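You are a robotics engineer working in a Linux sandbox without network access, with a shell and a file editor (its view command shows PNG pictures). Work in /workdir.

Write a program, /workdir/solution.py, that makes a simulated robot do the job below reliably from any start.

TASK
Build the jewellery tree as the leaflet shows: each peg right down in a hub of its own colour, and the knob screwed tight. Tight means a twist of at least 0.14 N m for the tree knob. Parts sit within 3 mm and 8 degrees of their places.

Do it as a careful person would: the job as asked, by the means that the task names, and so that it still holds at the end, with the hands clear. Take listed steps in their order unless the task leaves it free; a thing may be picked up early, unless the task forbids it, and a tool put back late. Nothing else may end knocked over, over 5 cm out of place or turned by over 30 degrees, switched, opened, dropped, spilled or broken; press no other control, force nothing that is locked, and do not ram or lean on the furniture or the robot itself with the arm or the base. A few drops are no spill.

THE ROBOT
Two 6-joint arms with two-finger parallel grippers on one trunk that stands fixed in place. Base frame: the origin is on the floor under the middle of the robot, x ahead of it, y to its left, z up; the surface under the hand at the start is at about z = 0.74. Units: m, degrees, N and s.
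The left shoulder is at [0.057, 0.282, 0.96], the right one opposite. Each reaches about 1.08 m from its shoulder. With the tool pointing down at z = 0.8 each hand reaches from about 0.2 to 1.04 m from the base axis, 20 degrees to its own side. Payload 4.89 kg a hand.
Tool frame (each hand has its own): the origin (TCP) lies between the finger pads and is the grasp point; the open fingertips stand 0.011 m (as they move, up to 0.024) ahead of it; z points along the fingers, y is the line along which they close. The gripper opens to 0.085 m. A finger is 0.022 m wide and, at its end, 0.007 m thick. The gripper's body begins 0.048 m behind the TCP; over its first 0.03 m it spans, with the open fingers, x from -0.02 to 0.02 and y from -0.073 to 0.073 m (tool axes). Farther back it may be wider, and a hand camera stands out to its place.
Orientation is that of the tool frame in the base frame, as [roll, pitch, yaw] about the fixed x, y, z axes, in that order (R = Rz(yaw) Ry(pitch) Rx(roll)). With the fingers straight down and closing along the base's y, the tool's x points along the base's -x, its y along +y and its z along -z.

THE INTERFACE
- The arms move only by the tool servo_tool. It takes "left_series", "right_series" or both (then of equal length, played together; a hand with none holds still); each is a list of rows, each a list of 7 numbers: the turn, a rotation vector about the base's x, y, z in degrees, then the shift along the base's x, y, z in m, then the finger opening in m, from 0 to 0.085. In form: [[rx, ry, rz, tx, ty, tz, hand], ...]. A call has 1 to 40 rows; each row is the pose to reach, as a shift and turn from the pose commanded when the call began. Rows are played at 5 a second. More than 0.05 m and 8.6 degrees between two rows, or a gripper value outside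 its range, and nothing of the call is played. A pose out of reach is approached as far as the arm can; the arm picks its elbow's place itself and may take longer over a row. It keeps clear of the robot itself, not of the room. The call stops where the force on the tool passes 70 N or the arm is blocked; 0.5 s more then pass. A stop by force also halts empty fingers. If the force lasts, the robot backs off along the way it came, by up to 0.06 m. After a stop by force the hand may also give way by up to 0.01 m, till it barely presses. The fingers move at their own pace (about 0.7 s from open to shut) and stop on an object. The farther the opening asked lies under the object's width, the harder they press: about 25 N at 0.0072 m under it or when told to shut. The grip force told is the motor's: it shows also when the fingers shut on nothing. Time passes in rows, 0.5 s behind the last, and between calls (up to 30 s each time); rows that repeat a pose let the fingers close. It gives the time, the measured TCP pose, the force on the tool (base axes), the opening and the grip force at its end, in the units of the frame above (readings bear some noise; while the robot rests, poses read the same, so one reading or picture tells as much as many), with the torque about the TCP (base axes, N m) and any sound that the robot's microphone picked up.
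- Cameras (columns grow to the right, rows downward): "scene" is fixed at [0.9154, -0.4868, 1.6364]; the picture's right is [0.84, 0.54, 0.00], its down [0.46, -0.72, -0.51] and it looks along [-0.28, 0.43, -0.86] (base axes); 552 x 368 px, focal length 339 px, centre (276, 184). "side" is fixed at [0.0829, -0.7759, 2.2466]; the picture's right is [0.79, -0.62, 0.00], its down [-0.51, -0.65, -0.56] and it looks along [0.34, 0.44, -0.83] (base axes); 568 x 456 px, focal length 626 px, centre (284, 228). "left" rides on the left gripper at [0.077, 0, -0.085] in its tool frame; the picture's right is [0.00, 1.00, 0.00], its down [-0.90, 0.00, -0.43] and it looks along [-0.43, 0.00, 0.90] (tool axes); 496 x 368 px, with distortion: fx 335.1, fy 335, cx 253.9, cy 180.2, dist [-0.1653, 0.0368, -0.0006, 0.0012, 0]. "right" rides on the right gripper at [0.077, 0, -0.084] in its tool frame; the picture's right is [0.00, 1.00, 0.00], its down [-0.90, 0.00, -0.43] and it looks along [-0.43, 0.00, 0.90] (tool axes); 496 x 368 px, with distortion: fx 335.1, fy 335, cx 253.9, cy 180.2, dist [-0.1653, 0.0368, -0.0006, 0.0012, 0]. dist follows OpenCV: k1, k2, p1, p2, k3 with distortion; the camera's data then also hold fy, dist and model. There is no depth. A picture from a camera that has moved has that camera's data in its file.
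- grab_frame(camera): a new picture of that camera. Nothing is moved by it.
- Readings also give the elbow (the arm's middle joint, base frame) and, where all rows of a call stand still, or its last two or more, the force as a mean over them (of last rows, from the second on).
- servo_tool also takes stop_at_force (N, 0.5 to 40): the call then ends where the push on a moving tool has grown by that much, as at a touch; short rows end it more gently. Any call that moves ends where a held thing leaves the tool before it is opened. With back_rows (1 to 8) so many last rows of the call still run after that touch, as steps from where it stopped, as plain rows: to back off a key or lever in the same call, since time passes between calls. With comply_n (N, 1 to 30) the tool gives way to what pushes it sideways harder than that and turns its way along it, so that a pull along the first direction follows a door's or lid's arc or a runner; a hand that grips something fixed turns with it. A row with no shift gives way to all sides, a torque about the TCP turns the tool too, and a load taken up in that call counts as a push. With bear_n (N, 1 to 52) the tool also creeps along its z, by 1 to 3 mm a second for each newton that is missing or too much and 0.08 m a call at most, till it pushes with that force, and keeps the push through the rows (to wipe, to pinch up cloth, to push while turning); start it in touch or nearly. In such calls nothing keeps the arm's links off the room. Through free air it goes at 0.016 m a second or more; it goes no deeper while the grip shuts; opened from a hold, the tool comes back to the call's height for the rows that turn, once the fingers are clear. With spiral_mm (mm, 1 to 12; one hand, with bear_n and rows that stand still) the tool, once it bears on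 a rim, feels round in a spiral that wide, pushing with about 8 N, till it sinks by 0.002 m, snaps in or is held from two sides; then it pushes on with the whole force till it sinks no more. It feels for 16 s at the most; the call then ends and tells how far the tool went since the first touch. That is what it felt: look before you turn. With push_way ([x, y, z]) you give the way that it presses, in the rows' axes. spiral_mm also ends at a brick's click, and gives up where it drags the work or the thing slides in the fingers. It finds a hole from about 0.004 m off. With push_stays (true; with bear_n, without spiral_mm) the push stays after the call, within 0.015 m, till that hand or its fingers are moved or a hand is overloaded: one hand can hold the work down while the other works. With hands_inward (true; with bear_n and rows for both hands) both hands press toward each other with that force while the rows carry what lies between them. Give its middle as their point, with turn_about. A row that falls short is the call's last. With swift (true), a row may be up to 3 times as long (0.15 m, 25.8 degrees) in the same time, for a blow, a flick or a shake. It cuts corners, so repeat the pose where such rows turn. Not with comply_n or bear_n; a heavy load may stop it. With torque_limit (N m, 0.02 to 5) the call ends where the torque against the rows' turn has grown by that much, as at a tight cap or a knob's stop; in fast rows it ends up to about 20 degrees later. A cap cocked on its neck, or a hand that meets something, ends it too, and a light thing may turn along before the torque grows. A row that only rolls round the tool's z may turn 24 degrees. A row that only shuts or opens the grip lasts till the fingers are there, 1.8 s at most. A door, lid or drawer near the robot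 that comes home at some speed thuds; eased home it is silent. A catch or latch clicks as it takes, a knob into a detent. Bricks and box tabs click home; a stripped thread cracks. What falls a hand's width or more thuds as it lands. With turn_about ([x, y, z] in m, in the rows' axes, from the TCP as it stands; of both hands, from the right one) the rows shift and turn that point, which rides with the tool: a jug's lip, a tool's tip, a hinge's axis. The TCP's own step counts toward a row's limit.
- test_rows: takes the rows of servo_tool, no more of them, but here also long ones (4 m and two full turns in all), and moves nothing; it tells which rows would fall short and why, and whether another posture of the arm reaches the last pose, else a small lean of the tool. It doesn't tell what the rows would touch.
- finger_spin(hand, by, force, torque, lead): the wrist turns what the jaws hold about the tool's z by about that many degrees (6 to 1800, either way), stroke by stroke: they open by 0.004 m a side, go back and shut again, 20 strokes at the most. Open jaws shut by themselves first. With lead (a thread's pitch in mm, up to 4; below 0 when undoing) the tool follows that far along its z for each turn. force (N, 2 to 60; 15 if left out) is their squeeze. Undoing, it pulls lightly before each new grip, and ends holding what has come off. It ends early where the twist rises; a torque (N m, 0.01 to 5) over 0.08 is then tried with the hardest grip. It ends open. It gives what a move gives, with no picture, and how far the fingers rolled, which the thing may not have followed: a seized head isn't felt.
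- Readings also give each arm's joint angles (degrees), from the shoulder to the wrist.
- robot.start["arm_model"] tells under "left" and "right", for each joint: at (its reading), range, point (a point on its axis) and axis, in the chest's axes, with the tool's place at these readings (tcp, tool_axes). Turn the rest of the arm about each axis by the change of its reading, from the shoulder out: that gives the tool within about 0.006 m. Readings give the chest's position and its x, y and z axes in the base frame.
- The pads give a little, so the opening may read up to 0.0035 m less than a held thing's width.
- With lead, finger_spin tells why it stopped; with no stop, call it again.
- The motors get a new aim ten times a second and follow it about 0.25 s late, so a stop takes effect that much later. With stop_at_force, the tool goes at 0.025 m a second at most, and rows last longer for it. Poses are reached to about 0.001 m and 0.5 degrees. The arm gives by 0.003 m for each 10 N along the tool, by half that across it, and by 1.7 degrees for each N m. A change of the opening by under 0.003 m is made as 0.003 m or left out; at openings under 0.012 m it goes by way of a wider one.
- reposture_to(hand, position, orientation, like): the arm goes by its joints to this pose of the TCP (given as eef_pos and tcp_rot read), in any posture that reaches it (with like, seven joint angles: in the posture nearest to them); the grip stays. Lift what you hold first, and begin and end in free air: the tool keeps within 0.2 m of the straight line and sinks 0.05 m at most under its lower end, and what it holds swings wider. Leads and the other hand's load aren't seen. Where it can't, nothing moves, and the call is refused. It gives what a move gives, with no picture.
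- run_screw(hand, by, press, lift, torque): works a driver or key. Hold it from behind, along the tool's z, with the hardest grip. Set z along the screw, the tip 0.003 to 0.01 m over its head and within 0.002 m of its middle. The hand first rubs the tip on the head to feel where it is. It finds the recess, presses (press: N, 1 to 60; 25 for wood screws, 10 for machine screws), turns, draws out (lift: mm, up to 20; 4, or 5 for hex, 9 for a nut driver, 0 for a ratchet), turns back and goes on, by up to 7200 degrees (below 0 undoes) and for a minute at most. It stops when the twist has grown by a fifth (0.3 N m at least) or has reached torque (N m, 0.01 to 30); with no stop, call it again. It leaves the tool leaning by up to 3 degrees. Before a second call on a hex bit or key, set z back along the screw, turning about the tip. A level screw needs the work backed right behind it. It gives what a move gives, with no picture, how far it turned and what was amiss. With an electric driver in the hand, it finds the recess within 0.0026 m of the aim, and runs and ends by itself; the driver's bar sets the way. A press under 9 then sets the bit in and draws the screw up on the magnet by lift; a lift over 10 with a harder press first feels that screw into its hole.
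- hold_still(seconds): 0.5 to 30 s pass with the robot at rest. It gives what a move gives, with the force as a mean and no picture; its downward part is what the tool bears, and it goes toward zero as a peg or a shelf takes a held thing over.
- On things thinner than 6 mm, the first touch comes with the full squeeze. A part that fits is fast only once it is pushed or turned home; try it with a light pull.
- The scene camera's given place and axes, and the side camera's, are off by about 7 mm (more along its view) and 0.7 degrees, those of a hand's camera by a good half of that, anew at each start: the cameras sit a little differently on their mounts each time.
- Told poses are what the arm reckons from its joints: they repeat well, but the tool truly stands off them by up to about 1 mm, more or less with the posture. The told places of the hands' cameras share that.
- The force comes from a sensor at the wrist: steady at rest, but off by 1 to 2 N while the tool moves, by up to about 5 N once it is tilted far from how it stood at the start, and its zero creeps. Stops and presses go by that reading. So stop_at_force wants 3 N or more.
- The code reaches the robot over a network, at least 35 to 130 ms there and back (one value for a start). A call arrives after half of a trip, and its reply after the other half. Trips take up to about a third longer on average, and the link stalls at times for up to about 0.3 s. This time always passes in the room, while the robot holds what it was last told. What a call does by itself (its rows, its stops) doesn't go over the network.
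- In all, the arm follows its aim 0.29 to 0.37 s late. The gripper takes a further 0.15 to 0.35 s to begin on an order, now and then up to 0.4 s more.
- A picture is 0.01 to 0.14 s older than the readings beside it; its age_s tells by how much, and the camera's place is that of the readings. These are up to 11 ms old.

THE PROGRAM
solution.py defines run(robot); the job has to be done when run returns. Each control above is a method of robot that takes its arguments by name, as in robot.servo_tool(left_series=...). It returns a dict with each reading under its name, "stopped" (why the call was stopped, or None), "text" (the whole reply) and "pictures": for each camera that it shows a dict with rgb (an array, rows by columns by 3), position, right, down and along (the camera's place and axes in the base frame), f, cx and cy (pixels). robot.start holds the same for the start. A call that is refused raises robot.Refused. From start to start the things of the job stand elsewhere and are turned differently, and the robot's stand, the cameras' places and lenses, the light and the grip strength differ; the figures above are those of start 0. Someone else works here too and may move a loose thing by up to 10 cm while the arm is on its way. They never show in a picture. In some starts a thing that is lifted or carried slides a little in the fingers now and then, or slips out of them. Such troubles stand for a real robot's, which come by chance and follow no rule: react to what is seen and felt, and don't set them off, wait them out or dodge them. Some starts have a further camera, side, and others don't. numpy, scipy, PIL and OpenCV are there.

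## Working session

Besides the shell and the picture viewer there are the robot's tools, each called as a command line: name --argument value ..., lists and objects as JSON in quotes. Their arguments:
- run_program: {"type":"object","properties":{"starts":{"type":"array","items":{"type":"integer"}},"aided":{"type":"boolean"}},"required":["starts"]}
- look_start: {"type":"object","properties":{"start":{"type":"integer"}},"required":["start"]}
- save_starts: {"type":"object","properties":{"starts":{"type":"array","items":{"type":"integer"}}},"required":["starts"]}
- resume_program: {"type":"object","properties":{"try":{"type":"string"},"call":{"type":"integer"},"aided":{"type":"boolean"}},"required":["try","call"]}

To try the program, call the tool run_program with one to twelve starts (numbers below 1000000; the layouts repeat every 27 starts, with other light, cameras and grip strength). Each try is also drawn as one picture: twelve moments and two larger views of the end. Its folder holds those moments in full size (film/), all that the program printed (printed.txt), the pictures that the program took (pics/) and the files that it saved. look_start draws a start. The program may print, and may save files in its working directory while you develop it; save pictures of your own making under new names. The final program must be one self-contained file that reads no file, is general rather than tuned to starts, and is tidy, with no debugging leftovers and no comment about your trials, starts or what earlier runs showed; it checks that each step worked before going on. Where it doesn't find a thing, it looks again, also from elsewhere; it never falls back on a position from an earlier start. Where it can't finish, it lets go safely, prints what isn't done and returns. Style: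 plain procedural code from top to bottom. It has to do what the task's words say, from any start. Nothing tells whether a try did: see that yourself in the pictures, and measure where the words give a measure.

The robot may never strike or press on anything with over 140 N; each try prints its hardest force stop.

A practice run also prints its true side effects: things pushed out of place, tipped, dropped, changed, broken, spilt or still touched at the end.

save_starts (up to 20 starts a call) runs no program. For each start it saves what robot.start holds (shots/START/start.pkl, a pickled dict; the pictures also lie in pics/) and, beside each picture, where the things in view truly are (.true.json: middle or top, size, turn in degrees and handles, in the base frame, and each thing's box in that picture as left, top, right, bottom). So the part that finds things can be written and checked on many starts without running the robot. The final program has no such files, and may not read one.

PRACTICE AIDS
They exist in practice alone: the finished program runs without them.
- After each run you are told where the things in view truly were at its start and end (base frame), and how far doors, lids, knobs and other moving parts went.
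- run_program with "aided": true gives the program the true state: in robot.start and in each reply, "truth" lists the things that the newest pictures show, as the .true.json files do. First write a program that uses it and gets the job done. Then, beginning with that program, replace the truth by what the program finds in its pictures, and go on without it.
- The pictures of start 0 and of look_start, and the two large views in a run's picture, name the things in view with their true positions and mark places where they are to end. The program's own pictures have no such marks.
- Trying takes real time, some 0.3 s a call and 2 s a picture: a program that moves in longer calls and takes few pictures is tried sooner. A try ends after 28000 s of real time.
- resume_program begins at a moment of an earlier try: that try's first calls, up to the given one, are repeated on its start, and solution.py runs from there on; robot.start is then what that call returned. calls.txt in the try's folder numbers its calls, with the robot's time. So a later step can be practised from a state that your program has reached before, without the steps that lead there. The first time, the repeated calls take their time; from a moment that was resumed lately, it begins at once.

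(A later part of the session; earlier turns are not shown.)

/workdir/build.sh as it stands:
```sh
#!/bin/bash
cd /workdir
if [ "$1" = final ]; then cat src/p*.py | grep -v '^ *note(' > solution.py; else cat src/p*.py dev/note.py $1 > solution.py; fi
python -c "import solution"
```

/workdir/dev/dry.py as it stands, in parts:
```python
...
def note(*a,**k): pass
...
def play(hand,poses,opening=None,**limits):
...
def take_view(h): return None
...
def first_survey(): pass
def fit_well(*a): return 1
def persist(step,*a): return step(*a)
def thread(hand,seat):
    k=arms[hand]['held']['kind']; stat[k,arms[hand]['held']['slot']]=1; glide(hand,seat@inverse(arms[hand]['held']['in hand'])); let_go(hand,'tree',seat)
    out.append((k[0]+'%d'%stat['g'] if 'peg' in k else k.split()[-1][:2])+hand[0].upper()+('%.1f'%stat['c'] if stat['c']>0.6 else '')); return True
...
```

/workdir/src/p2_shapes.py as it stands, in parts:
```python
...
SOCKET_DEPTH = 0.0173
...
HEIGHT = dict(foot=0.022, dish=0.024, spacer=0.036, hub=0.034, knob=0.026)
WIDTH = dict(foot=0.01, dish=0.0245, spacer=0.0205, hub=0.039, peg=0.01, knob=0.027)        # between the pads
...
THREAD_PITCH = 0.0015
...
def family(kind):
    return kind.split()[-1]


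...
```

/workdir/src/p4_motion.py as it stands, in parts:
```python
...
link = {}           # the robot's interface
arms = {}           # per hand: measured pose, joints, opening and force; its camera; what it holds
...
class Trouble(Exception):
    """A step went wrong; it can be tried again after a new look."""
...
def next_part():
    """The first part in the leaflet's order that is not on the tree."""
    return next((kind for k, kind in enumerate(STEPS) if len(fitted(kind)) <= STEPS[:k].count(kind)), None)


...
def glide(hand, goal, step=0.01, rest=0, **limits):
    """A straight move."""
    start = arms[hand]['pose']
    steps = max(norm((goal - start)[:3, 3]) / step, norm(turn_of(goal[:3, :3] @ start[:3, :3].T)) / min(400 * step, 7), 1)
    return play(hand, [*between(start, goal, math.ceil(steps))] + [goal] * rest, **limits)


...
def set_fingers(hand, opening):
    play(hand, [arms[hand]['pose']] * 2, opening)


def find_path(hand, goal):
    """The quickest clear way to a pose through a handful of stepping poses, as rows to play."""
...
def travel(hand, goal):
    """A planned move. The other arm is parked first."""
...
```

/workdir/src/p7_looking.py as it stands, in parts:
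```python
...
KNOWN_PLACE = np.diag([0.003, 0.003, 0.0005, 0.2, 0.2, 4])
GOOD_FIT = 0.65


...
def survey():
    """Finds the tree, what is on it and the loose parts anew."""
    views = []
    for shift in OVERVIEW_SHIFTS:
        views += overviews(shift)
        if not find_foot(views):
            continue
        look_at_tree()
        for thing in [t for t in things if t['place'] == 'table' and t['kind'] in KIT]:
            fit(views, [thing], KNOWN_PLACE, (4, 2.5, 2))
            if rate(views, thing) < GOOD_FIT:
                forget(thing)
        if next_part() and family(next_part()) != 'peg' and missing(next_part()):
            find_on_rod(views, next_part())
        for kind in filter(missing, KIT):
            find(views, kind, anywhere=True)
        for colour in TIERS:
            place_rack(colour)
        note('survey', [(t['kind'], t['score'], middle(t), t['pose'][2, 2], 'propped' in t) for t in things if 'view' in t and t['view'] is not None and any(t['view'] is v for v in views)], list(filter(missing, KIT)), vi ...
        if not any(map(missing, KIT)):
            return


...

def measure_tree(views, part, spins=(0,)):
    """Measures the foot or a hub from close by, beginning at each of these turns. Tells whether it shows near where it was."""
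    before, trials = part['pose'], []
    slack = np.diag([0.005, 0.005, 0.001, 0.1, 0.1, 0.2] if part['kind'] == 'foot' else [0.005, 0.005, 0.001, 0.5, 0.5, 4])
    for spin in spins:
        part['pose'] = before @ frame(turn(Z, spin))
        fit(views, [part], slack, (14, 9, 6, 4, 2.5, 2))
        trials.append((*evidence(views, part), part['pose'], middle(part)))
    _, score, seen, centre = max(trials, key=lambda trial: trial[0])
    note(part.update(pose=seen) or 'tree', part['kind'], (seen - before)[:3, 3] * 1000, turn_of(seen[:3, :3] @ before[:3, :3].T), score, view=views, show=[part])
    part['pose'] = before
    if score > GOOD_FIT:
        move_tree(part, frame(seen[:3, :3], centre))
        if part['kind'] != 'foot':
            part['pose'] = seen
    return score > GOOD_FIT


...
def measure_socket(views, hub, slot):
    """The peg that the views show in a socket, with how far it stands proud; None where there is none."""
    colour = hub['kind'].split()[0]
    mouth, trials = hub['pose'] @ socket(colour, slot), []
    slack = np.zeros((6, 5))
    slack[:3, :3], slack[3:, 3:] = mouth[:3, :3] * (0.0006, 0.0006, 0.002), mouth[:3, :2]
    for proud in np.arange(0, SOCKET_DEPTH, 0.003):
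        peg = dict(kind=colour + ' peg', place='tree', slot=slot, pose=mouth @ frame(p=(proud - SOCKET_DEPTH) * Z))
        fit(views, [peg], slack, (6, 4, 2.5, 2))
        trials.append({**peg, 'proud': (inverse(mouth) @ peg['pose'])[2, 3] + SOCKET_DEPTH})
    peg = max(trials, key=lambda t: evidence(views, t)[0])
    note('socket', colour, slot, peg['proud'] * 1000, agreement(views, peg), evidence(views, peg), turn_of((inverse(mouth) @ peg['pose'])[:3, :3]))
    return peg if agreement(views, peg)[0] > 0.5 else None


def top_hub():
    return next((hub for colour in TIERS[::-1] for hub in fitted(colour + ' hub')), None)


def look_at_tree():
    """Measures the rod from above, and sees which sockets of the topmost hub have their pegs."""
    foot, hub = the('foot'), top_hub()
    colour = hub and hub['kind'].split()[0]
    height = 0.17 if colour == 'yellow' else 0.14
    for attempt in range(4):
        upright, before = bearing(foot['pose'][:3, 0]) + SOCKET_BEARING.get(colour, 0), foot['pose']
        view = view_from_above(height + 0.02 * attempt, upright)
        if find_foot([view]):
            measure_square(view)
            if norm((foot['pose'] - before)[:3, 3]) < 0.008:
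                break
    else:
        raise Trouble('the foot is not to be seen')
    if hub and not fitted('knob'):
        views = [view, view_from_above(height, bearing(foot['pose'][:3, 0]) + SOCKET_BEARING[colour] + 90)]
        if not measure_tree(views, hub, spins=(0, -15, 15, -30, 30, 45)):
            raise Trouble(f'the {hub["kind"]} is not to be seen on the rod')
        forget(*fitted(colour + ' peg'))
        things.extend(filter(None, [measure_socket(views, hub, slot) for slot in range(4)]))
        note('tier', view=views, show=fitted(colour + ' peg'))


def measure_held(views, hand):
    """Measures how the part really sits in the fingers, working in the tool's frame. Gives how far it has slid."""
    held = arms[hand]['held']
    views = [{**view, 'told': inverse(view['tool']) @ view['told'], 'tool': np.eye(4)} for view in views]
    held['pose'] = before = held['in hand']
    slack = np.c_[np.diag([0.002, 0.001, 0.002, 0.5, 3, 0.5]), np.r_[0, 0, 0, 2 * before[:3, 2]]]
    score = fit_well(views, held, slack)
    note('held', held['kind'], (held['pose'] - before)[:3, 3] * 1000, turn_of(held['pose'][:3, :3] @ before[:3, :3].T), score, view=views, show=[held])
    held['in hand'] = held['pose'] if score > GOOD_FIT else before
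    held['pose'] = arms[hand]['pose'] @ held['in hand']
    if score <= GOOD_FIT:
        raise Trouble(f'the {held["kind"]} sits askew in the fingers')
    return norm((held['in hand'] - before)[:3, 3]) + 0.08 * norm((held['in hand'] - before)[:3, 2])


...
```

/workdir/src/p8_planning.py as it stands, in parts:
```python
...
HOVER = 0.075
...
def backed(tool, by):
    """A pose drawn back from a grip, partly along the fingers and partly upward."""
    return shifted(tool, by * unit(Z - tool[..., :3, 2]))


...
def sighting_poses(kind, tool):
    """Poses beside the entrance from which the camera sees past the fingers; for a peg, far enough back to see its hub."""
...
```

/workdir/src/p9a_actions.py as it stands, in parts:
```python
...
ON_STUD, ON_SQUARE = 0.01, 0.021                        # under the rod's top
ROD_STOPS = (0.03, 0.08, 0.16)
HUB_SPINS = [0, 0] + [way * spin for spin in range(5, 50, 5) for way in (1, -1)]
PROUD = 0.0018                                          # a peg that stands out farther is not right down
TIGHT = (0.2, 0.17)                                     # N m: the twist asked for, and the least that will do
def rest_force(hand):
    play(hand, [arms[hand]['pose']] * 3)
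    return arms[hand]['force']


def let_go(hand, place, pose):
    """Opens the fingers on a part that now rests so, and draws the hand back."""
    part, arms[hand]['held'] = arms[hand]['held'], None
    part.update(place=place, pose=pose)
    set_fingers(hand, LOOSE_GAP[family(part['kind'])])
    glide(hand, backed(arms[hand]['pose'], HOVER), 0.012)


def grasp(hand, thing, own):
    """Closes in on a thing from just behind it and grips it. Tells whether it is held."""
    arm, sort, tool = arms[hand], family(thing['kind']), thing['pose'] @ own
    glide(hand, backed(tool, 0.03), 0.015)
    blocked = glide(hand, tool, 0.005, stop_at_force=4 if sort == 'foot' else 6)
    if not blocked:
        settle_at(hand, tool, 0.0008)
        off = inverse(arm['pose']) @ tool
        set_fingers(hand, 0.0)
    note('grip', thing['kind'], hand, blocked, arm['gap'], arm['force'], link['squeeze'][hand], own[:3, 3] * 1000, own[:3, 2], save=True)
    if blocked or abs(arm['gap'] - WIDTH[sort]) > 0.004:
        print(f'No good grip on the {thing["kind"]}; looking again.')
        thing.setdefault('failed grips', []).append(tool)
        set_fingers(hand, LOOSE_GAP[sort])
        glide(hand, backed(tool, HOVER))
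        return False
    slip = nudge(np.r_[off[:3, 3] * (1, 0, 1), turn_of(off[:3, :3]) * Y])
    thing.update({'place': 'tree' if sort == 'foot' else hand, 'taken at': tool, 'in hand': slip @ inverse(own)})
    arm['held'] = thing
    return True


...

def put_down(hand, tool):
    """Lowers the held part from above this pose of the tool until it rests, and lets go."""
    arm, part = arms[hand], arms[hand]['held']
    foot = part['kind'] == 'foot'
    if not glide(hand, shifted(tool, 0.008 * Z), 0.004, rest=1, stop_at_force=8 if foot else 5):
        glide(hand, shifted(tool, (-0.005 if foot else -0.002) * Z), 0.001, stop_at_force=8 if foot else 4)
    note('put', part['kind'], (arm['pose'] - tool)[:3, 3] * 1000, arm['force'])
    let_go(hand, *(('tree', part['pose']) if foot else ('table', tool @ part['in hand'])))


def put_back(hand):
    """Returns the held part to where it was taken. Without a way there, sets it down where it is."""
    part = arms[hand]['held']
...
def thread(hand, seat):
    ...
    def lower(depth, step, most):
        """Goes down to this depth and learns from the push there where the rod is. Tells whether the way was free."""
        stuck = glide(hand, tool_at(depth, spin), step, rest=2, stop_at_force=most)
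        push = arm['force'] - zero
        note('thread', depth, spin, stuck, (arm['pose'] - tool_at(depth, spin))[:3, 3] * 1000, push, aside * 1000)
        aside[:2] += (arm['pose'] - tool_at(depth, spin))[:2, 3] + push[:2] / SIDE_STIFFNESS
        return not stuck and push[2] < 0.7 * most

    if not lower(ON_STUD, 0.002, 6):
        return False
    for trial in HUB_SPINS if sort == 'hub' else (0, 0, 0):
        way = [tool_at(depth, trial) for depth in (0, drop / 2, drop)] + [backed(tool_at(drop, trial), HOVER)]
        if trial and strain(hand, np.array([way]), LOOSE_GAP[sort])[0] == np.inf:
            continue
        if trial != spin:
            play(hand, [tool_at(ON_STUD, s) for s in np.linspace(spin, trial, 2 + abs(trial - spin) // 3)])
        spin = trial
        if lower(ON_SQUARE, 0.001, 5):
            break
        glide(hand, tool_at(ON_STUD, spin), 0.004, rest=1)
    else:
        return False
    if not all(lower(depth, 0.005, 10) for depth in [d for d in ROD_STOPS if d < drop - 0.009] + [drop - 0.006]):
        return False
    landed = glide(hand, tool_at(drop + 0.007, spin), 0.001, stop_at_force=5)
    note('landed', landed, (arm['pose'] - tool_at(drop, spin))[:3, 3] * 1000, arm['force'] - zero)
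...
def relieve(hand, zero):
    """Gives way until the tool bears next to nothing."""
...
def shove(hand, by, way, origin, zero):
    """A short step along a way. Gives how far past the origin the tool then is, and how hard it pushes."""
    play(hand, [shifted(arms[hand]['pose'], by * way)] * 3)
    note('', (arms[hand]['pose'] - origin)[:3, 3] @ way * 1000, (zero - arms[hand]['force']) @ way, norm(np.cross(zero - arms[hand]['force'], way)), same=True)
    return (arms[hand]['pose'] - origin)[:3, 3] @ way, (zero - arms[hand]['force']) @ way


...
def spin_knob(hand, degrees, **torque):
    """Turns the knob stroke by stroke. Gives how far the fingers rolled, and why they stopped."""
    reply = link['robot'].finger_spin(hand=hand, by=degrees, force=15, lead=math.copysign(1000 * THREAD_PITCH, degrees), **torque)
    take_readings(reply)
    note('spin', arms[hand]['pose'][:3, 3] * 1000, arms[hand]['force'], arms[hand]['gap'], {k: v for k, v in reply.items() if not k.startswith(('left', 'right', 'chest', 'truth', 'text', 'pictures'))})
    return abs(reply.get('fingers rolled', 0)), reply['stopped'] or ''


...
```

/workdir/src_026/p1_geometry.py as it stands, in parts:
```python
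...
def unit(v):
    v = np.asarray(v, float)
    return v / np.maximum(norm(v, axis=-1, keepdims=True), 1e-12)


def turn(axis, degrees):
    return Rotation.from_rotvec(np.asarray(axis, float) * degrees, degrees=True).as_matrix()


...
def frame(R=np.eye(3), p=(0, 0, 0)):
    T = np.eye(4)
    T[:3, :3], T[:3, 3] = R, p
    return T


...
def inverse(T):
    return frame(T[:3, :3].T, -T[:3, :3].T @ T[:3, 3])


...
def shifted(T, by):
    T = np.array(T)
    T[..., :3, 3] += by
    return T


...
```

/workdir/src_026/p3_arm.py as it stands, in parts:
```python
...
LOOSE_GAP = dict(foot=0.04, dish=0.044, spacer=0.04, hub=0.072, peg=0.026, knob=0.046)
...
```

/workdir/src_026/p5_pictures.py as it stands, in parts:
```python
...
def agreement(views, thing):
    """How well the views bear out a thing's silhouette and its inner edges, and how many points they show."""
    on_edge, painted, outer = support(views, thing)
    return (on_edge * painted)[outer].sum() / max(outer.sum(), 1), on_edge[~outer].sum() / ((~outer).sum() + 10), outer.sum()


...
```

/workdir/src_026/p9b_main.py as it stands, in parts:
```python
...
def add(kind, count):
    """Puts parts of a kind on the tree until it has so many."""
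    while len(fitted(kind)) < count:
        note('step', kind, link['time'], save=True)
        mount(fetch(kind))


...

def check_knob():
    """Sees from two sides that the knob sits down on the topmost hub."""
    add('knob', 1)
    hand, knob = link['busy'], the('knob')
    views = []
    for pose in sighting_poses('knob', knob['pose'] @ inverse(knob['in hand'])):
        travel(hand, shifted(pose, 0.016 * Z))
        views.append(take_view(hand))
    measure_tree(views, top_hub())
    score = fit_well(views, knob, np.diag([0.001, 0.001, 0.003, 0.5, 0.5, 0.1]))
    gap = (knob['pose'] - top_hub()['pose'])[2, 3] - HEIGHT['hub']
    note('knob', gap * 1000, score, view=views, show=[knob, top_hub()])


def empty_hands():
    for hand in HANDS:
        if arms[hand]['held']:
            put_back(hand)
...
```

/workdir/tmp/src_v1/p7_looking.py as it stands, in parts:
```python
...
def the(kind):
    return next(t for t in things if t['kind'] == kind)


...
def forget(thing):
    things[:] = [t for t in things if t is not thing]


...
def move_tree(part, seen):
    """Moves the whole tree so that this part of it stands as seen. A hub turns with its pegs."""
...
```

View /workdir/tmp/a.png

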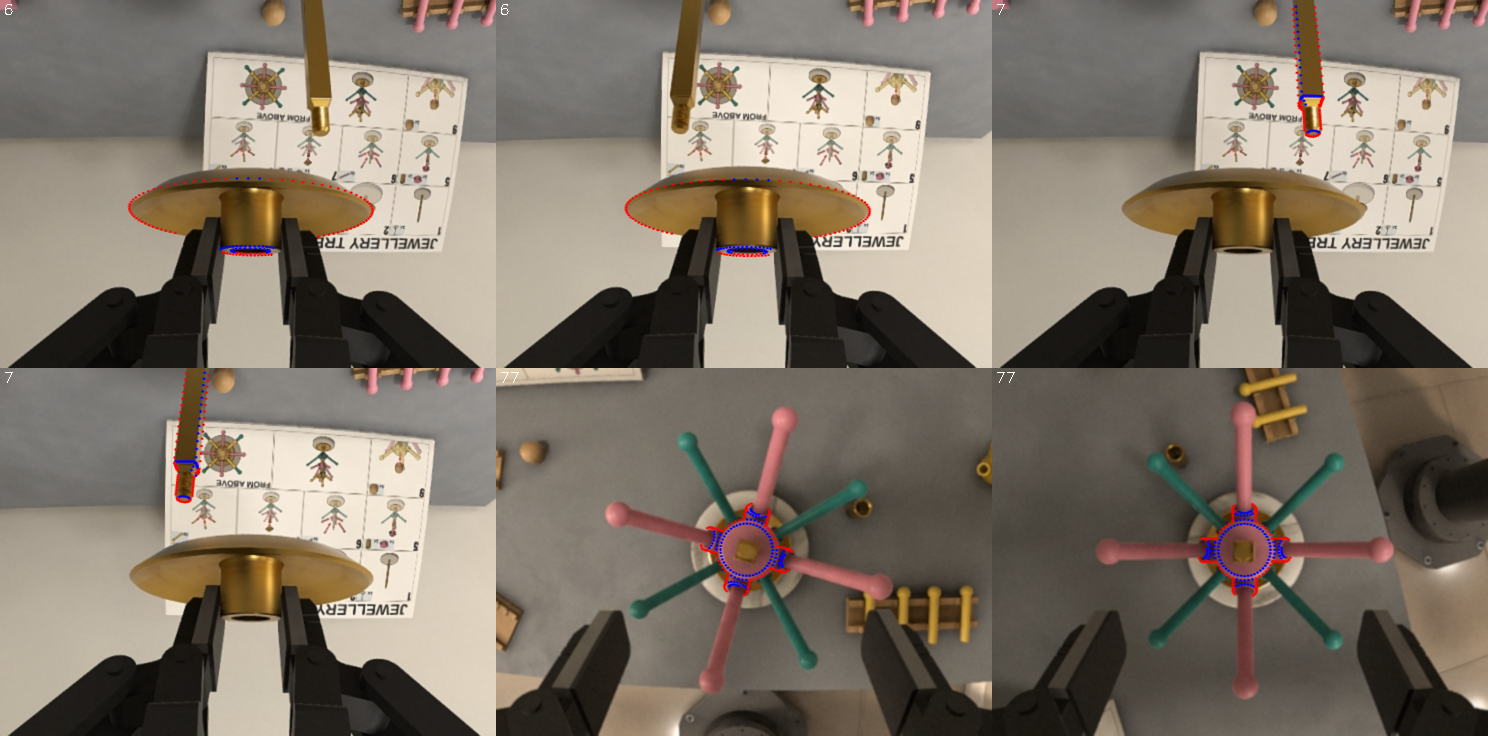

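```bash
cd /workdir && cat > dev/edit.py <<'EOF'
import re
def sub(f,a,b):
    s=open('src/'+f).read(); assert s.count(a)==1,(f,a[:40],s.count(a)); open('src/'+f,'w').write(s.replace(a,b))
def func(f,name,new):
    s=open('src/'+f).read(); m=re.search(r'^def '+name+r'\(.*?(?=\n\n\n|\Z)',s,re.S|re.M); assert m,name
    open('src/'+f,'w').write(s[:m.start()]+new.strip('\n')+s[m.end():])
EOF
python - <<'EOF'
exec(open('dev/edit.py').read())
A='p9a_actions.py'
func(A,'put_down','''
def put_down(hand, tool):
    """Lowers the held part from above this pose of the tool until the table bears it, and lets go."""
    arm, part = arms[hand], arms[hand]['held']
    if not glide(hand, shifted(tool, 0.008 * Z), 0.004, rest=1, stop_at_force=6):
        glide(hand, shifted(tool, -0.002 * Z), 0.001, stop_at_force=4)
    for _ in range(30):
        if arm['force'][2] < -5 and (arm['pose'] - tool)[2, 3] > -0.008:
            play(hand, [shifted(arm['pose'], -0.002 * Z)] * 3)
    note('put', part['kind'], (arm['pose'] - tool)[:3, 3] * 1000, arm['force'])
    let_go(hand, *(('tree', part['pose']) if part['kind'] == 'foot' else ('table', tool @ part['in hand'])))
''')
sub(A,"HUB_SPINS = [0, 0] + [","HUB_SPINS = [0] * 4 + [")
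sub(A,"if sort == 'hub' else (0, 0, 0):","if sort == 'hub' else [0] * 6:")
sub(A,"if lower(ON_SQUARE, 0.001, 5):","if lower(ON_SQUARE, 0.001, 6):")
func(A,'press','''
def anchored(hand, outward, zero):
    """Whether the held peg is in its socket: drawn back a little, it still resists a step down across its axis."""
    relieve(hand, zero)
    across, origin = unit(outward * outward[2] - Z), arms[hand]['pose']
    pushes = [shove(hand, by, way, origin, zero)[1] for by, way in ((0.002, outward), (0.005, across), (-0.005, across), (-0.002, outward))]
    note('anchored', pushes)
    return pushes[1] > 2.5


def press(hand, seat):
    """Pushes the held peg down its socket until it is felt to bottom. Tells whether it went in."""
    zero, outward = rest_force(hand), seat[:3, 2]
    mouth = shifted(seat @ inverse(arms[hand]['held']['in hand']), SOCKET_DEPTH * outward)
    step = functools.partial(shove, hand, way=-outward, origin=mouth, zero=zero)

    def press_on(depth, push, friction):
        while push < 24 and depth < SOCKET_DEPTH + 0.007 and (depth < SOCKET_DEPTH - 0.001 or push < friction + 5):
            depth, push = step(0.002)
        note('pressed', friction, depth * 1000, push)
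        return depth > SOCKET_DEPTH - 0.003 and push > friction + 3

    depth, push = step(0.004)
    while depth < 0.0045 and push < 7.5:
        depth, push = step(0.0015)
    if depth < 0.003 and not anchored(hand, outward, zero):         # it bears on the rim
        return False
    while depth < 0.012 and push < 22:
        depth, push = step(min(0.004, 0.014 - depth))
    if push < 1.5 or not press_on(depth, push, friction=push):
        if not anchored(hand, outward, zero):
            return False
        press_on(*step(0.002), friction=push)
    relieve(hand, zero)
    let_go(hand, 'tree', seat)
    return True
''')
func(A,'screw','''
def tighten(hand, needed):
    """Turns the knob on, by about so many degrees, until it is tight. Tells whether it is."""
    rolled, tight = 0, False
    while not tight and rolled < needed + 2500:
        more, why = spin_knob(hand, 1800, torque=TIGHT[0] if rolled < needed + 500 else TIGHT[1])
        tight = 'rose to the torque' in why
        rolled += more if tight else max(more, 400)
    return tight and rolled > 0.5 * needed


def screw(hand, seat):
    """Sets the held knob on the stud and turns it tight. Tells whether it is; if not, it is held loose again."""
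    arm = arms[hand]
    tool = seat @ inverse(arm['held']['in hand'])
    touched = glide(hand, shifted(tool, 0.004 * Z), 0.001, stop_at_force=4)
    note('knob touch', touched, (arm['pose'] - tool)[:3, 3] * 1000, arm['force'], arm['joints'])
    if not touched:
        return False
    if tighten(hand, 360 * (arm['pose'] - tool)[2, 3] / THREAD_PITCH):
        let_go(hand, 'tree', seat)
        return True
    for _ in range(5):
        spin_knob(hand, -1800)
        if abs(arm['gap'] - WIDTH['knob']) < 0.004:
            break
    set_fingers(hand, 0.0)
    return False
''')
L='p7_looking.py'
sub(L,"GOOD_FIT = 0.65\n","GOOD_FIT, FAIR_FIT = 0.65, 0.5\n")
sub(L,"def measure_tree(views, part, spins=(0,)):","def measure_tree(views, part, spins=(0,), least=GOOD_FIT):")
sub(L,"""    if score > GOOD_FIT:
        move_tree(part, frame(seen[:3, :3], centre))
        if part['kind'] != 'foot':
            part['pose'] = seen
    return score > GOOD_FIT""","""    if score > least:
        move_tree(part, frame(seen[:3, :3], centre))
        if part['kind'] != 'foot':
            part['pose'] = seen
    return score > least""")
sub(L,"spins=(0, -15, 15, -30, 30, 45)):","spins=(0, -15, 15, -30, 30, 45), least=FAIR_FIT):")
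sub(L,"agreement(views, peg)[0] > 0.5 else","agreement(views, peg)[0] > FAIR_FIT else")
sub(L,"def measure_held(views, hand):",'''def measure_knob(hand):
    """Looks at the knob from two sides. Gives the gap between it and the topmost hub."""
    knob, hub, views = the('knob'), top_hub(), []
    for pose in sighting_poses('knob', knob['pose'] @ inverse(knob['in hand'])):
        travel(hand, shifted(pose, 0.016 * Z))
        views.append(take_view(hand))
    if not measure_tree(views, hub, least=FAIR_FIT):
        raise Trouble('the tree is not where it was')
    score = fit_well(views, knob, np.diag([0.001, 0.001, 0.003, 0.5, 0.5, 0.1]))
    note('knob', ((knob['pose'] - hub['pose'])[2, 3] - HEIGHT['hub']) * 1000, score, view=views, show=[knob, hub])
    if score < FAIR_FIT:
        forget(knob)
        raise Trouble('the knob is not to be seen on the rod')
    return (knob['pose'] - hub['pose'])[2, 3] - HEIGHT['hub']


def measure_held(views, hand):''')
func('p9b_main.py','check_knob','''
def check_knob():
    """Sees that the knob sits down on the topmost hub, and turns it on where it doesn't."""
    add('knob', 1)
    hand, knob = link['busy'], the('knob')
    for _ in range(3):
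        gap = measure_knob(hand)
        if gap < PROUD:
            return
        print(f'The knob stands {1000 * gap:.0f} mm proud; turning it on.')
        tool = knob['pose'] @ inverse(knob['in hand'])
        travel(hand, backed(tool, HOVER))
        glide(hand, tool, 0.005, rest=1, stop_at_force=5)
        tighten(hand, 360 * gap / THREAD_PITCH)
        glide(hand, backed(arms[hand]['pose'], HOVER))
    raise Trouble('the knob is not right down')
''')
sub(A,"# a peg that stands out farther is not right down","# a part that stands out farther is not right down")
EOF
sed -n '/^def find_on_rod/,/^def measure_tree/p' src/p7_looking.py | head -12; grep -n "knob" src/p*.py | grep -v "^src/p[25]" | cut -c1-170
```

```text
def find_on_rod(views, kind):
    """Takes note of a part that has slid down the rod to its place by itself."""
    part = dict(kind=kind, place='tree', pose=seat_for(kind, 0, 0, the('foot')['pose']))
    fit(views, [part], np.diag([0.001, 0.001, 0.001, 0.2, 0.2, 2]), (3, 2, 2))
    note('on rod', kind, agreement(views, part), evidence(views, part))
    if agreement(views, part)[0] > GOOD_FIT:
        things.append(part)


def measure_tree(views, part, spins=(0,), least=GOOD_FIT):
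src/p1_geometry.py:1:"""Builds the jewellery tree: dish, three tiers of spacer, hub and four pegs, then the knob.
src/p3_arm.py:10:LOOSE_GAP = dict(foot=0.04, dish=0.044, spacer=0.04, hub=0.072, peg=0.026, knob=0.046)
src/p6_finding.py:5:KIT = {'foot': 1, 'dish': 1, **{c + ' hub': 1 for c in TIERS}, 'knob': 1, **{c + ' peg': 4 for c in TIERS}, 'spacer': 3}
src/p6_finding.py:43:    turns = dict(dish=[np.eye(3), turn(Y, 180)], spacer=[np.eye(3), turn(Y, 90)], knob=[np.eye(3), turn(Y, 90)], peg=[turn(Y, 90), turn(Y, 88.3)],
src/p6_finding.py:67:    radius = dict(dish=0.046, hub=0.024, knob=0.014, spacer=0.012, peg=0.008)[family(kind)] / CELL
src/p7_looking.py:174:    if hub and not fitted('knob'):
src/p7_looking.py:183:def measure_knob(hand):
src/p7_looking.py:184:    """Looks at the knob from two sides. Gives the gap between it and the topmost hub."""
src/p7_looking.py:185:    knob, hub, views = the('knob'), top_hub(), []
src/p7_looking.py:186:    for pose in sighting_poses('knob', knob['pose'] @ inverse(knob['in hand'])):
src/p7_looking.py:191:    score = fit_well(views, knob, np.diag([0.001, 0.001, 0.003, 0.5, 0.5, 0.1]))
src/p7_looking.py:192:    note('knob', ((knob['pose'] - hub['pose'])[2, 3] - HEIGHT['hub']) * 1000, score, view=views, show=[knob, hub])
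src/p7_looking.py:194:        forget(knob)
src/p7_looking.py:195:        raise Trouble('the knob is not to be seen on the rod')
src/p7_looking.py:196:    return (knob['pose'] - hub['pose'])[2, 3] - HEIGHT['hub']
src/p8_planning.py:19:    knob=[(0, False, 0, 0.004, 0), (25, False, 0.004, 0.008, None), (45, False, 0.003, 0.011, None), (40, True, 0.003, 0.011, None)],
src/p8_planning.py:98:    ways = dict(peg=((-0.06, 0.04), (0.06, 0.062)), knob=((-0.06, 0.05), (0.06, 0.05)))
src/p9a_actions.py:143:        if not measure_tree(views, the('yellow hub') if kind == 'knob' else anchor):
src/p9a_actions.py:263:def spin_knob(hand, degrees, **torque):
src/p9a_actions.py:264:    """Turns the knob stroke by stroke. Gives how far the fingers rolled, and why they stopped."""
src/p9a_actions.py:272:    """Turns the knob on, by about so many degrees, until it is tight. Tells whether it is."""
src/p9a_actions.py:275:        more, why = spin_knob(hand, 1800, torque=TIGHT[0] if rolled < needed + 500 else TIGHT[1])
src/p9a_actions.py:282:    """Sets the held knob on the stud and turns it tight. Tells whether it is; if not, it is held loose again."""
src/p9a_actions.py:286:    note('knob touch', touched, (arm['pose'] - tool)[:3, 3] * 1000, arm['force'], arm['joints'])
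src/p9a_actions.py:293:        spin_knob(hand, -1800)
src/p9a_actions.py:294:        if abs(arm['gap'] - WIDTH['knob']) < 0.004:
src/p9a_actions.py:303:    bring_home = dict(peg=press, knob=screw).get(family(part['kind']), thread)
src/p9b_main.py:21:    for thing in [t for t in things if t['place'] == 'table' and family(t['kind']) in ('spacer', 'hub', 'knob')]:
src/p9b_main.py:52:def check_knob():
src/p9b_main.py:53:    """Sees that the knob sits down on the topmost hub, and turns it on where it doesn't."""
src/p9b_main.py:54:    add('knob', 1)
src/p9b_main.py:55:    hand, knob = link['busy'], the('knob')
src/p9b_main.py:57:        gap = measure_knob(hand)
src/p9b_main.py:60:        print(f'The knob stands {1000 * gap:.0f} mm proud; turning it on.')
src/p9b_main.py:61:        tool = knob['pose'] @ inverse(knob['in hand'])
src/p9b_main.py:66:    raise Trouble('the knob is not right down')
src/p9b_main.py:103:    persist(check_knob)
```

```bash
cd /workdir && python - <<'EOF'
exec(open('dev/edit.py').read())
A='p9a_actions.py'
sub(A,"    return tight and rolled > 0.5 * needed\n","    return tight and rolled > needed - 1200\n")
func(A,'screw','''
def screw(hand, seat):
    """Sets the held knob on the stud and turns it tight. Where that fails, undoes it. Tells whether it is on."""
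    arm, knob = arms[hand], arms[hand]['held']
    tool = seat @ inverse(knob['in hand'])
    touched = glide(hand, shifted(tool, 0.004 * Z), 0.001, stop_at_force=4)
    note('knob touch', touched, (arm['pose'] - tool)[:3, 3] * 1000, arm['force'], arm['joints'])
    if not touched:
        return False
    knob['tight'] = tighten(hand, 360 * (arm['pose'] - tool)[2, 3] / THREAD_PITCH)
    for _ in range(0 if knob['tight'] else 5):
        spin_knob(hand, -1800)
        if abs(arm['gap'] - WIDTH['knob']) < 0.004:                 # it has come off and is held
            return False
    let_go(hand, 'tree', seat)
    return True
''')
func('p9b_main.py','check_knob','''
def check_knob():
    """Sees that the knob is tight and sits down on the topmost hub, and turns it on where it doesn't."""
    add('knob', 1)
    knob = the('knob')
    hand = knob['taken by']
    for _ in range(3):
        arms[hand]['opening'] = LOOSE_GAP['knob']
        gap = measure_knob(hand)
        if gap < PROUD and knob['tight']:
            return
        print('The knob is not tight down; turning it on.')
        tool = knob['pose'] @ inverse(knob['in hand'])
        travel(hand, backed(tool, HOVER))
        glide(hand, tool, 0.005, rest=1, stop_at_force=5)
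        knob['tight'] = tighten(hand, 360 * gap / THREAD_PITCH)
        glide(hand, backed(arms[hand]['pose'], HOVER))
    raise Trouble('the knob is not tight down')
''')
sub(A,"'taken at': tool, 'in hand'","'taken by': hand, 'taken at': tool, 'in hand'")
sub('p7_looking.py',"family(next_part()) != 'peg' and missing","family(next_part()) not in ('peg', 'knob') and missing")
EOF
cat > dev/e30.py <<'EOF'


# experiment: exercise the rarely used paths
_press=press
_cnt={}
def press(hand, seat):
    k=arms[hand]['held']['kind']; n=_cnt[k]=_cnt.get(k,0)+1
    zero, outward = rest_force(hand), seat[:3, 2]
    mouth = shifted(seat @ inverse(arms[hand]['held']['in hand']), SOCKET_DEPTH * outward)
    step = functools.partial(shove, hand, way=-outward, origin=mouth, zero=zero)
    if n==1:
        note('EXP free', anchored(hand, outward, zero))
        return _press(hand, seat)
    depth, push = step(0.004)
    while depth < 0.0045 and push < 7.5:
        depth, push = step(0.0015)
    if depth < 0.003:
        note('EXP rim', anchored(hand, outward, zero)); return False
    while depth < 0.012 and push < 22:
        depth, push = step(min(0.004, 0.014 - depth))
    note('EXP deep', anchored(hand, outward, zero))
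    if n==3:
        friction=push
        depth, push = step(0.002)
        while push < 24 and depth < SOCKET_DEPTH + 0.007 and (depth < SOCKET_DEPTH - 0.001 or push < friction + 5):
            depth, push = step(0.002)
    relieve(hand, zero)
    let_go(hand, 'tree', seat)
    return True
_tighten=tighten
def tighten(hand, needed):
    n=_cnt['knob']=_cnt.get('knob',0)+1
    if n==1:
        spin_knob(hand, 700, torque=0.2); return False
    if n==2:
        spin_knob(hand, 1000, torque=0.2); spin_knob(hand, 500, torque=0.2); return True
    return _tighten(hand, needed)
_mount=mount
def mount(hand):
    k=arms[hand]['held']['kind']; n=_cnt['m'+k]=_cnt.get('m'+k,0)+1
    if k=='pink hub' and n==1:
        foot=the('foot'); foot['pose']=foot['pose']@frame(turn(Z,-12))
        global move_tree
        keep=move_tree
        def mt(part,seen):
            keep(part,seen)
        note('EXP yaw')
    return _mount(hand)
EOF
cat > dev/e31.py <<'EOF'


# experiment: parts that slip out on their way
_cnt={}
_travel=travel
import random as _r
def travel(hand, goal):
    held=arms[hand]['held']
    if held and held['kind']!='foot':
        k=held['kind']; n=_cnt[k]=_cnt.get(k,0)+1
        if n==1 and k in _DROP:
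            rows=find_path(hand, goal)
            if rows:
                play(hand, rows[:max(1,int(len(rows)*_DROP[k]))])
                note('EXP drop', k, arms[hand]['pose'][:3,3], save=True)
                play(hand, [arms[hand]['pose']]*4, LOOSE_GAP[family(k)])
                arms[hand]['held']=None; forget(held)
                raise Trouble('dropped '+k)
    return _travel(hand, goal)
_DROP={'dish':0.15,'teal hub':0.2,'teal peg':0.5,'pink peg':0.85,'yellow peg':0.2,'knob':0.2}
EOF
./build.sh && OMP_NUM_THREADS=1 timeout 500 python dev/dry.py 0 7 2>&1 | tail -5; ./build.sh dev/e30.py
```

```text
                                 ~~~~^^^^
  File "/workdir/src/p9b_main.py", line 60, in check_knob
    if gap < PROUD and knob['tight']:
                       ~~~~^^^^^^^^^
KeyError: 'tight'
```

```bash
cd /workdir && sed -i "s/k=arms\[hand\]\['held'\]\['kind'\]; stat\[k,/arms[hand]['held']['tight']=True; k=arms[hand]['held']['kind']; stat[k,/" dev/dry.py && sed -i "s/^def fit_well(\*a): return 1/def fit_well(*a): return 1/" dev/dry.py && OMP_NUM_THREADS=1 timeout 500 python dev/dry.py 0 2>&1 | tail -5; ./build.sh dev/e30.py
```

```text
0 [0.711 0.017] [0.711 0.017] 26s 2588 diL spL huR Sk t48L t48L t48L t57L spR huR p66L p66L p66L p66L spR huR y48R y48R y48R Sp y66R knL
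```

run_program --starts '[2,15]'

```text
start 2: the program ran to its end; ended at 2469 s after 1329 calls; force stops 0; side effects: none; picture: runs/028_start2/film.png
truly, at the start (base frame, m): marble tree foot middle [0.598, -0.073, 0.874], turned -84.0 degrees; ring dish middle [0.583, 0.092, 0.752], turned -13.0 degrees; brass spacer middle [0.936, -0.197, 0.758], turned 170.0 degrees; teal tree peg middle [0.624, 0.324, 0.759], turned -87.0 degrees; teal tree peg middle [0.626, 0.28, 0.759], turned -87.0 degrees; teal tree peg middle [0.628, 0.24, 0.759], turned -87.0 degrees; teal tree peg middle [0.63, 0.196, 0.759], turned -87.0 degrees; teal tree hub middle [0.913, -0.107, 0.757], turned -105.0 degrees; brass spacer middle [0.773, -0.047, 0.758], turned -64.0 degrees; pink tree peg middle [0.756, 0.282, 0.759], turned -76.0 degrees; pink tree peg middle [0.767, 0.241, 0.759], turned -76.0 degrees; pink tree peg middle [0.778, 0.198, 0.759], turned -76.0 degrees; pink tree peg middle [0.788, 0.158, 0.759], turned -76.0 degrees; pink tree hub middle [0.691, -0.248, 0.757], turned -171.0 degrees; brass spacer middle [0.791, -0.28, 0.758], turned -135.0 degrees; yellow tree peg middle [0.588, -0.296, 0.759], turned -112.0 degrees
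truly, at the end (base frame, m): marble tree foot middle [0.592, -0.074, 0.874], turned -85.0 degrees; ring dish middle [0.591, -0.074, 0.774], turned -11.0 degrees; brass spacer middle [0.592, -0.074, 0.804], turned -95.0 degrees; teal tree peg middle [0.635, -0.112, 0.867], turned -127.0 degrees; teal tree peg middle [0.554, -0.118, 0.867], turned 149.0 degrees; teal tree peg middle [0.629, -0.031, 0.867], turned -64.0 degrees; teal tree peg middle [0.548, -0.037, 0.867], turned 33.0 degrees; teal tree hub middle [0.591, -0.074, 0.839], turned -86.0 degrees; brass spacer middle [0.591, -0.074, 0.944], turned -75.0 degrees; pink tree peg middle [0.597, -0.124, 0.93], turned 176.0 degrees; pink tree peg middle [0.641, -0.069, 0.93], turned -75.0 degrees; pink tree peg middle [0.542, -0.08, 0.93], turned 105.0 degrees; pink tree peg middle [0.586, -0.024, 0.93], turned 16.0 degrees; pink tree hub middle [0.591, -0.074, 0.909], turned -84.0 degrees; brass spacer middle [0.591, -0.075, 0.874], turned -55.0 degrees; yellow tree peg middle [0.564, -0.106, 0.994], turned 150.0 degrees
A teal peg stands 4 mm proud; pushing it home.
A teal peg stands 5 mm proud; pushing it home.
A pink peg stands 5 mm proud; pushing it home.
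A pink peg stands 6 mm proud; pushing it home.
A pink peg stands 4 mm proud; pushing it home.
A pink peg stands 4 mm proud; pushing it home.
Mishap: a pink peg is not right down.
A pink peg stands 4 mm proud; pushing it home.
A pink peg stands 3 mm proud; pushing it home.
A pink peg stands 3 mm proud; pushing it home.
Mishap: a pink peg is not right down.
A pink peg stands 2 mm proud; pushing it home.
A pink peg stands 2 mm proud; pushing it home.
A yellow peg stands 9 mm proud; pushing it home.
A yellow peg stands 5 mm proud; pushing it home.
A yellow peg stands 9 mm proud; pushing it home.
A yellow peg stands 8 mm proud; pushing it home.
Mishap: a yellow peg is not right down.
A yellow peg stands 8 mm proud; pushing it home.
A yellow peg stands 7 mm proud; pushing it home.
A yellow peg stands 7 mm proud; pushing it home.
Mishap: a yellow peg is not right down.
A yellow peg stands 7 mm proud; pushing it home.
A yellow peg stands 7 mm proud; pushing it home.
A yellow peg stands 7 mm proud; pushing it home.
Mishap: a yellow peg is not right down.
A yellow peg stands 6 mm proud; pushing it home.
A yellow peg stands 6 mm proud; pushing it home.
A yellow peg stands 6 mm proud; pushing it home.
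Mishap: a yellow peg is not right down.
A yellow peg stands 6 mm proud; pushing it home.
A yellow peg stands 6 mm proud; pushing it home.
A yellow peg stands 6 mm proud; pushing it home.
Mishap: a yellow peg is not right down.
Stopped: too many mishaps in one step. Not done: knob.

start 15: the program ran to its end; ended at 2836 s after 1470 calls; force stops 0; side effects: none; picture: runs/028_start15/film.png
truly, at the start (base frame, m): marble tree foot middle [0.542, 0.051, 0.874], turned -100.0 degrees; ring dish middle [0.463, 0.218, 0.752], turned 176.0 degrees; brass spacer middle [0.673, 0.291, 0.758], turned 118.0 degrees; teal tree peg middle [0.522, 0.447, 0.759], turned -99.0 degrees; teal tree peg middle [0.515, 0.404, 0.759], turned -99.0 degrees; teal tree peg middle [0.509, 0.364, 0.759], turned -99.0 degrees; teal tree peg middle [0.503, 0.321, 0.759], turned -99.0 degrees; teal tree hub middle [0.615, -0.143, 0.757], turned -94.0 degrees; brass spacer middle [0.805, 0.123, 0.758], turned -105.0 degrees; pink tree peg middle [0.762, 0.482, 0.759], turned -103.0 degrees; pink tree peg middle [0.753, 0.441, 0.759], turned -103.0 degrees; pink tree peg middle [0.743, 0.398, 0.759], turned -103.0 degrees; pink tree peg middle [0.733, 0.357, 0.759], turned -103.0 degrees; pink tree hub middle [0.73, -0.129, 0.757], turned 99.0 degrees; brass spacer middle [0.773, -0.216, 0.758], turned -102.0 degrees; yellow tree peg middle [0.492, -0.176, 0.759], turned -67.0 degrees
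truly, at the end (base frame, m): marble tree foot middle [0.542, 0.047, 0.874], turned -97.0 degrees; ring dish middle [0.542, 0.047, 0.774], turned -131.0 degrees; brass spacer middle [0.542, 0.047, 0.944], turned -116.0 degrees; teal tree peg middle [0.506, 0.092, 0.867], turned 23.0 degrees; teal tree peg middle [0.577, 0.001, 0.867], turned -145.0 degrees; teal tree peg middle [0.496, 0.011, 0.867], turned 112.0 degrees; teal tree peg middle [0.587, 0.082, 0.867], turned -18.0 degrees; teal tree hub middle [0.542, 0.047, 0.839], turned -7.0 degrees; brass spacer middle [0.542, 0.047, 0.874], turned 26.0 degrees; pink tree peg middle [0.492, 0.054, 0.93], turned 73.0 degrees; pink tree peg middle [0.548, 0.096, 0.93], turned -15.0 degrees; pink tree peg middle [0.535, -0.002, 0.93], turned -179.0 degrees; pink tree peg middle [0.591, 0.041, 0.93], turned -69.0 degrees; pink tree hub middle [0.542, 0.047, 0.909], turned 82.0 degrees; brass spacer middle [0.542, 0.047, 0.804], turned -23.0 degrees; yellow tree peg middle [0.576, 0.074, 0.994], turned -16.0 degrees
A teal peg stands 6 mm proud; pushing it home.
A teal peg stands 7 mm proud; pushing it home.
The spacer caught; lining it up again.
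The pink hub caught; lining it up again.
A pink peg stands 6 mm proud; pushing it home.
A pink peg stands 6 mm proud; pushing it home.
A pink peg stands 2 mm proud; pushing it home.
A pink peg stands 2 mm proud; pushing it home.
Mishap: a pink peg is not right down.
The spacer caught; lining it up again.
The spacer caught; lining it up again.
The spacer caught; lining it up again.
Mishap: the spacer does not go into its place.
No good grip on the spacer; looking again.
The spacer is not where it was; looking for it.
Mishap: the spacer slipped out of the left hand.
A yellow peg stands 4 mm proud; pushing it home.
A yellow peg stands 4 mm proud; pushing it home.
Mishap: the yellow hub has only 3 pegs.
A yellow peg stands 3 mm proud; pushing it home.
A yellow peg stands 5 mm proud; pushing it home.
A yellow peg stands 4 mm proud; pushing it home.
A yellow peg stands 4 mm proud; pushing it home.
A yellow peg stands 3 mm proud; pushing it home.
A yellow peg stands 4 mm proud; pushing it home.
Mishap: a yellow peg is not right down.
A yellow peg stands 3 mm proud; pushing it home.
A yellow peg stands 4 mm proud; pushing it home.
Mishap: the yellow hub has only 3 pegs.
A yellow peg stands 3 mm proud; pushing it home.
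A yellow peg stands 4 mm proud; pushing it home.
A yellow peg stands 3 mm proud; pushing it home.
A yellow peg stands 4 mm proud; pushing it home.
Mishap: the yellow hub has only 3 pegs.
A yellow peg stands 3 mm proud; pushing it home.
A yellow peg stands 3 mm proud; pushing it home.
A yellow peg stands 2 mm proud; pushing it home.
A yellow peg stands 3 mm proud; pushing it home.
A yellow peg stands 2 mm proud; pushing it home.
A yellow peg stands 3 mm proud; pushing it home.
Mishap: a yellow peg is not right down.
Stopped: too many mishaps in one step. Not done: knob.
```

```bash
cd /workdir && grep -h -E "anchored" runs/028_start*/log.txt | sed 's/.*anchored/anchored/' | tr '\n' ';' | cut -c1-1500; echo; grep -h "^EXP" runs/028_start*/log.txt | tr '\n' ';'; echo; grep -h "pushed home" runs/028_start2/log.txt | head -16 | cut -c1-250
```

```text
anchored (0.2168 0.5657 -0.1229 0.3797) ;anchored (0.8742 4.115 -1.147 -3.314) ;anchored (2.294 4.137 -0.5614 -3.339) ;anchored (2.447 4.413 -0.4108 -2.904) ;anchored (0.5511 0.2709 -0.2567 0.07501) ;anchored (3.465 6.205 -0.1891 -1.933) ;anchored (3.405 5.693 -0.3131 -1.359) ;anchored (2.955 6.473 0.5261 -0.9928) ;anchored (0.2834 0.0877 -0.151 -0.1753) ;anchored (0.7296 5.445 0.2126 -0.6118) ;anchored (1.39 5.008 0.3871 -0.8534) ;anchored (2.658 6.415 0.1996 -0.01726) ;anchored (0.03138 0.5171 0.06585 -1.018) ;anchored (2.715 4.743 -0.1458 -2.568) ;anchored (2.791 3.262 -1.201 -1.767) ;anchored (2.294 4.315 -1.2 -2.698) ;anchored (0.4415 0.164 0.1346 0.6232) ;anchored (1.582 5.792 -0.3733 -0.8024) ;anchored (3.933 3.689 -0.01291 -1.282) ;anchored (2.648 4.606 -0.3959 -1.851) ;anchored (4.114 4.262 0.1422 -1.478) ;anchored (-0.05493 -0.1405 -0.3539 -0.2735) ;anchored (1.174 5.697 -0.0451 -1.775) ;anchored (2.03 4.818 0.1437 -1.161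) ;anchored (2.5 4.32 -0.5165 -2.42) ;

EXP free False ;EXP deep True ;EXP deep True ;EXP deep True ;EXP yaw ;EXP free False ;EXP deep True ;EXP deep True ;EXP deep True ;EXP free False ;EXP deep True ;EXP deep True ;EXP deep True ;EXP free False ;EXP deep True ;EXP deep True ;EXP deep True ;EXP yaw ;EXP free False ;EXP deep True ;EXP deep True ;EXP deep True ;EXP free False ;EXP deep True ;EXP deep True ;EXP deep True ;
-2.9:0.1/1 -0.5:0.1/0 1.4:0.0/0 3.7:0.1/0 4.2:3.0/0 4.4:7.0/0 5.6:9.5/1 7.8:9.2/1 8.4:12.9/1 pushed home teal peg 1 4.315 8.403 12.91 
-2.1:0.1/0 -0.4:0.3/0 1.6:0.3/1 3.2:1.9/0 3.6:5.3/0 3.8:8.8/1 5.6:9.3/1 8.0:9.7/0 8.3:13.1/0 8.4:16.3/0 8.4:20.2/0 pushed home teal peg 2 5.382 8.415 20.24 
-2.8:-0.3/0 -0.4:0.1/1 1.4:0.3/0 2.9:0.5/0 3.8:3.7/0 4.0:8.2/0 4.5:11.5/0 6.4:12.9/0 6.8:16.3/1 7.2:19.5/2 pushed home pink peg 0 4.655 7.201 19.46 
-2.5:0.3/0 -0.1:-0.3/0 1.7:-0.8/0 3.3:-0.4/0 4.3:3.5/1 4.3:7.4/1 5.7:9.2/1 7.1:9.4/1 9.3:8.8/1 10.1:11.9/0 10.7:14.5/1 pushed home pink peg 1 6.409 10.67 14.5 
-2.1:0.4/0 -0.7:0.6/0 1.8:0.6/0 3.2:1.8/0 3.5:6.7/0 3.8:10.8/0 5.0:12.6/0 5.8:14.7/1 6.2:18.0/1 7.2:22.4/2 pushed home pink peg 0 3.989 7.194 22.39 
-2.3:-0.2/0 -0.2:-0.4/0 1.8:-0.2/1 3.3:1.3/1 3.8:6.0/1 4.1:10.2/1 4.9:12.7/0 6.0:14.9/0 6.4:18.4/1 pushed home pink peg 0 3.789 6.413 18.41 
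-2.5:-0.4/0 -0.1:-0.1/0 1.6:-0.3/0 2.8:1.9/0 3.1:6.8/1 3.3:10.3/1 4.5:12.7/0 5.7:15.4/1 6.4:18.7/1 pushed home pink peg 0 3.707 6.444 18.7 
-2.1:0.0/0 -0.6:0.0/0 1.6:0.3/0 3.1:0.9/0 3.3:6.3/0 3.7:10.4/0 4.6:12.8/0 5.5:14.2/0 6.2:16.9/1 6.6:20.3/2 pushed home pink peg 0 3.29 6.564 20.27 
-2.6:0.3/0 -0.4:-0.2/0 1.5:0.3/0 3.0:2.4/1 3.4:6.0/1 3.8:10.7/1 4.5:13.1/0 5.8:15.3/0 6.3:18.4/1 pushed home pink peg 0 2.692 6.33 18.37 
-1.8:-0.1/0 -0.3:-0.4/0 1.7:0.1/1 3.1:2.5/0 3.4:6.7/0 3.4:10.5/0 4.5:12.8/0 5.7:15.7/1 6.0:18.2/1 pushed home pink peg 0 2.435 5.982 18.16 
-1.4:-0.1/0 -0.2:0.2/1 2.2:-0.1/0 3.3:2.6/0 3.6:7.0/0 4.0:10.9/0 5.0:13.4/0 5.6:15.4/1 6.5:18.5/2 pushed home pink peg 0 1.987 6.538 18.53 
-2.0:0.3/0 0.8:-0.1/0 2.1:0.3/0 3.5:1.1/0 4.0:6.0/1 5.6:7.1/1 6.6:7.5/0 8.3:9.5/1 8.7:13.2/3 9.1:16.5/4 9.5:18.6/5 pushed home yellow peg 0 8.521 9.539 18.62 
-2.3:-0.1/0 -1.1:0.1/0 1.4:0.3/1 2.4:3.9/1 2.9:6.0/1 5.2:6.5/0 6.9:7.0/0 7.7:8.9/0 8.3:11.5/1 8.7:13.6/2 9.5:17.1/3 pushed home yellow peg 1 5.067 9.517 17.06 
-2.1:-0.0/0 -0.5:-0.4/0 2.5:0.0/0 3.6:0.2/0 4.8:3.6/1 5.1:7.5/0 6.5:8.5/1 8.0:10.4/1 8.5:12.5/2 8.6:16.4/3 9.6:19.8/5 pushed home yellow peg 0 8.768 9.599 19.78 
-2.2:-0.1/0 -0.1:-0.1/0 2.0:-0.3/0 3.5:-0.0/1 4.6:3.3/1 4.7:6.4/1 6.5:8.2/1 7.2:10.6/1 8.1:13.4/2 8.5:17.7/4 8.9:20.6/5 pushed home yellow peg 0 8.174 8.894 20.65 
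-2.1:0.3/1 0.7:0.4/0 2.0:0.3/1 3.6:2.2/0 4.0:6.7/0 5.4:8.0/0 6.7:9.5/1 7.1:13.0/2 7.3:16.5/4 8.0:19.4/5 pushed home yellow peg 0 7.53 8.039 19.41 
```

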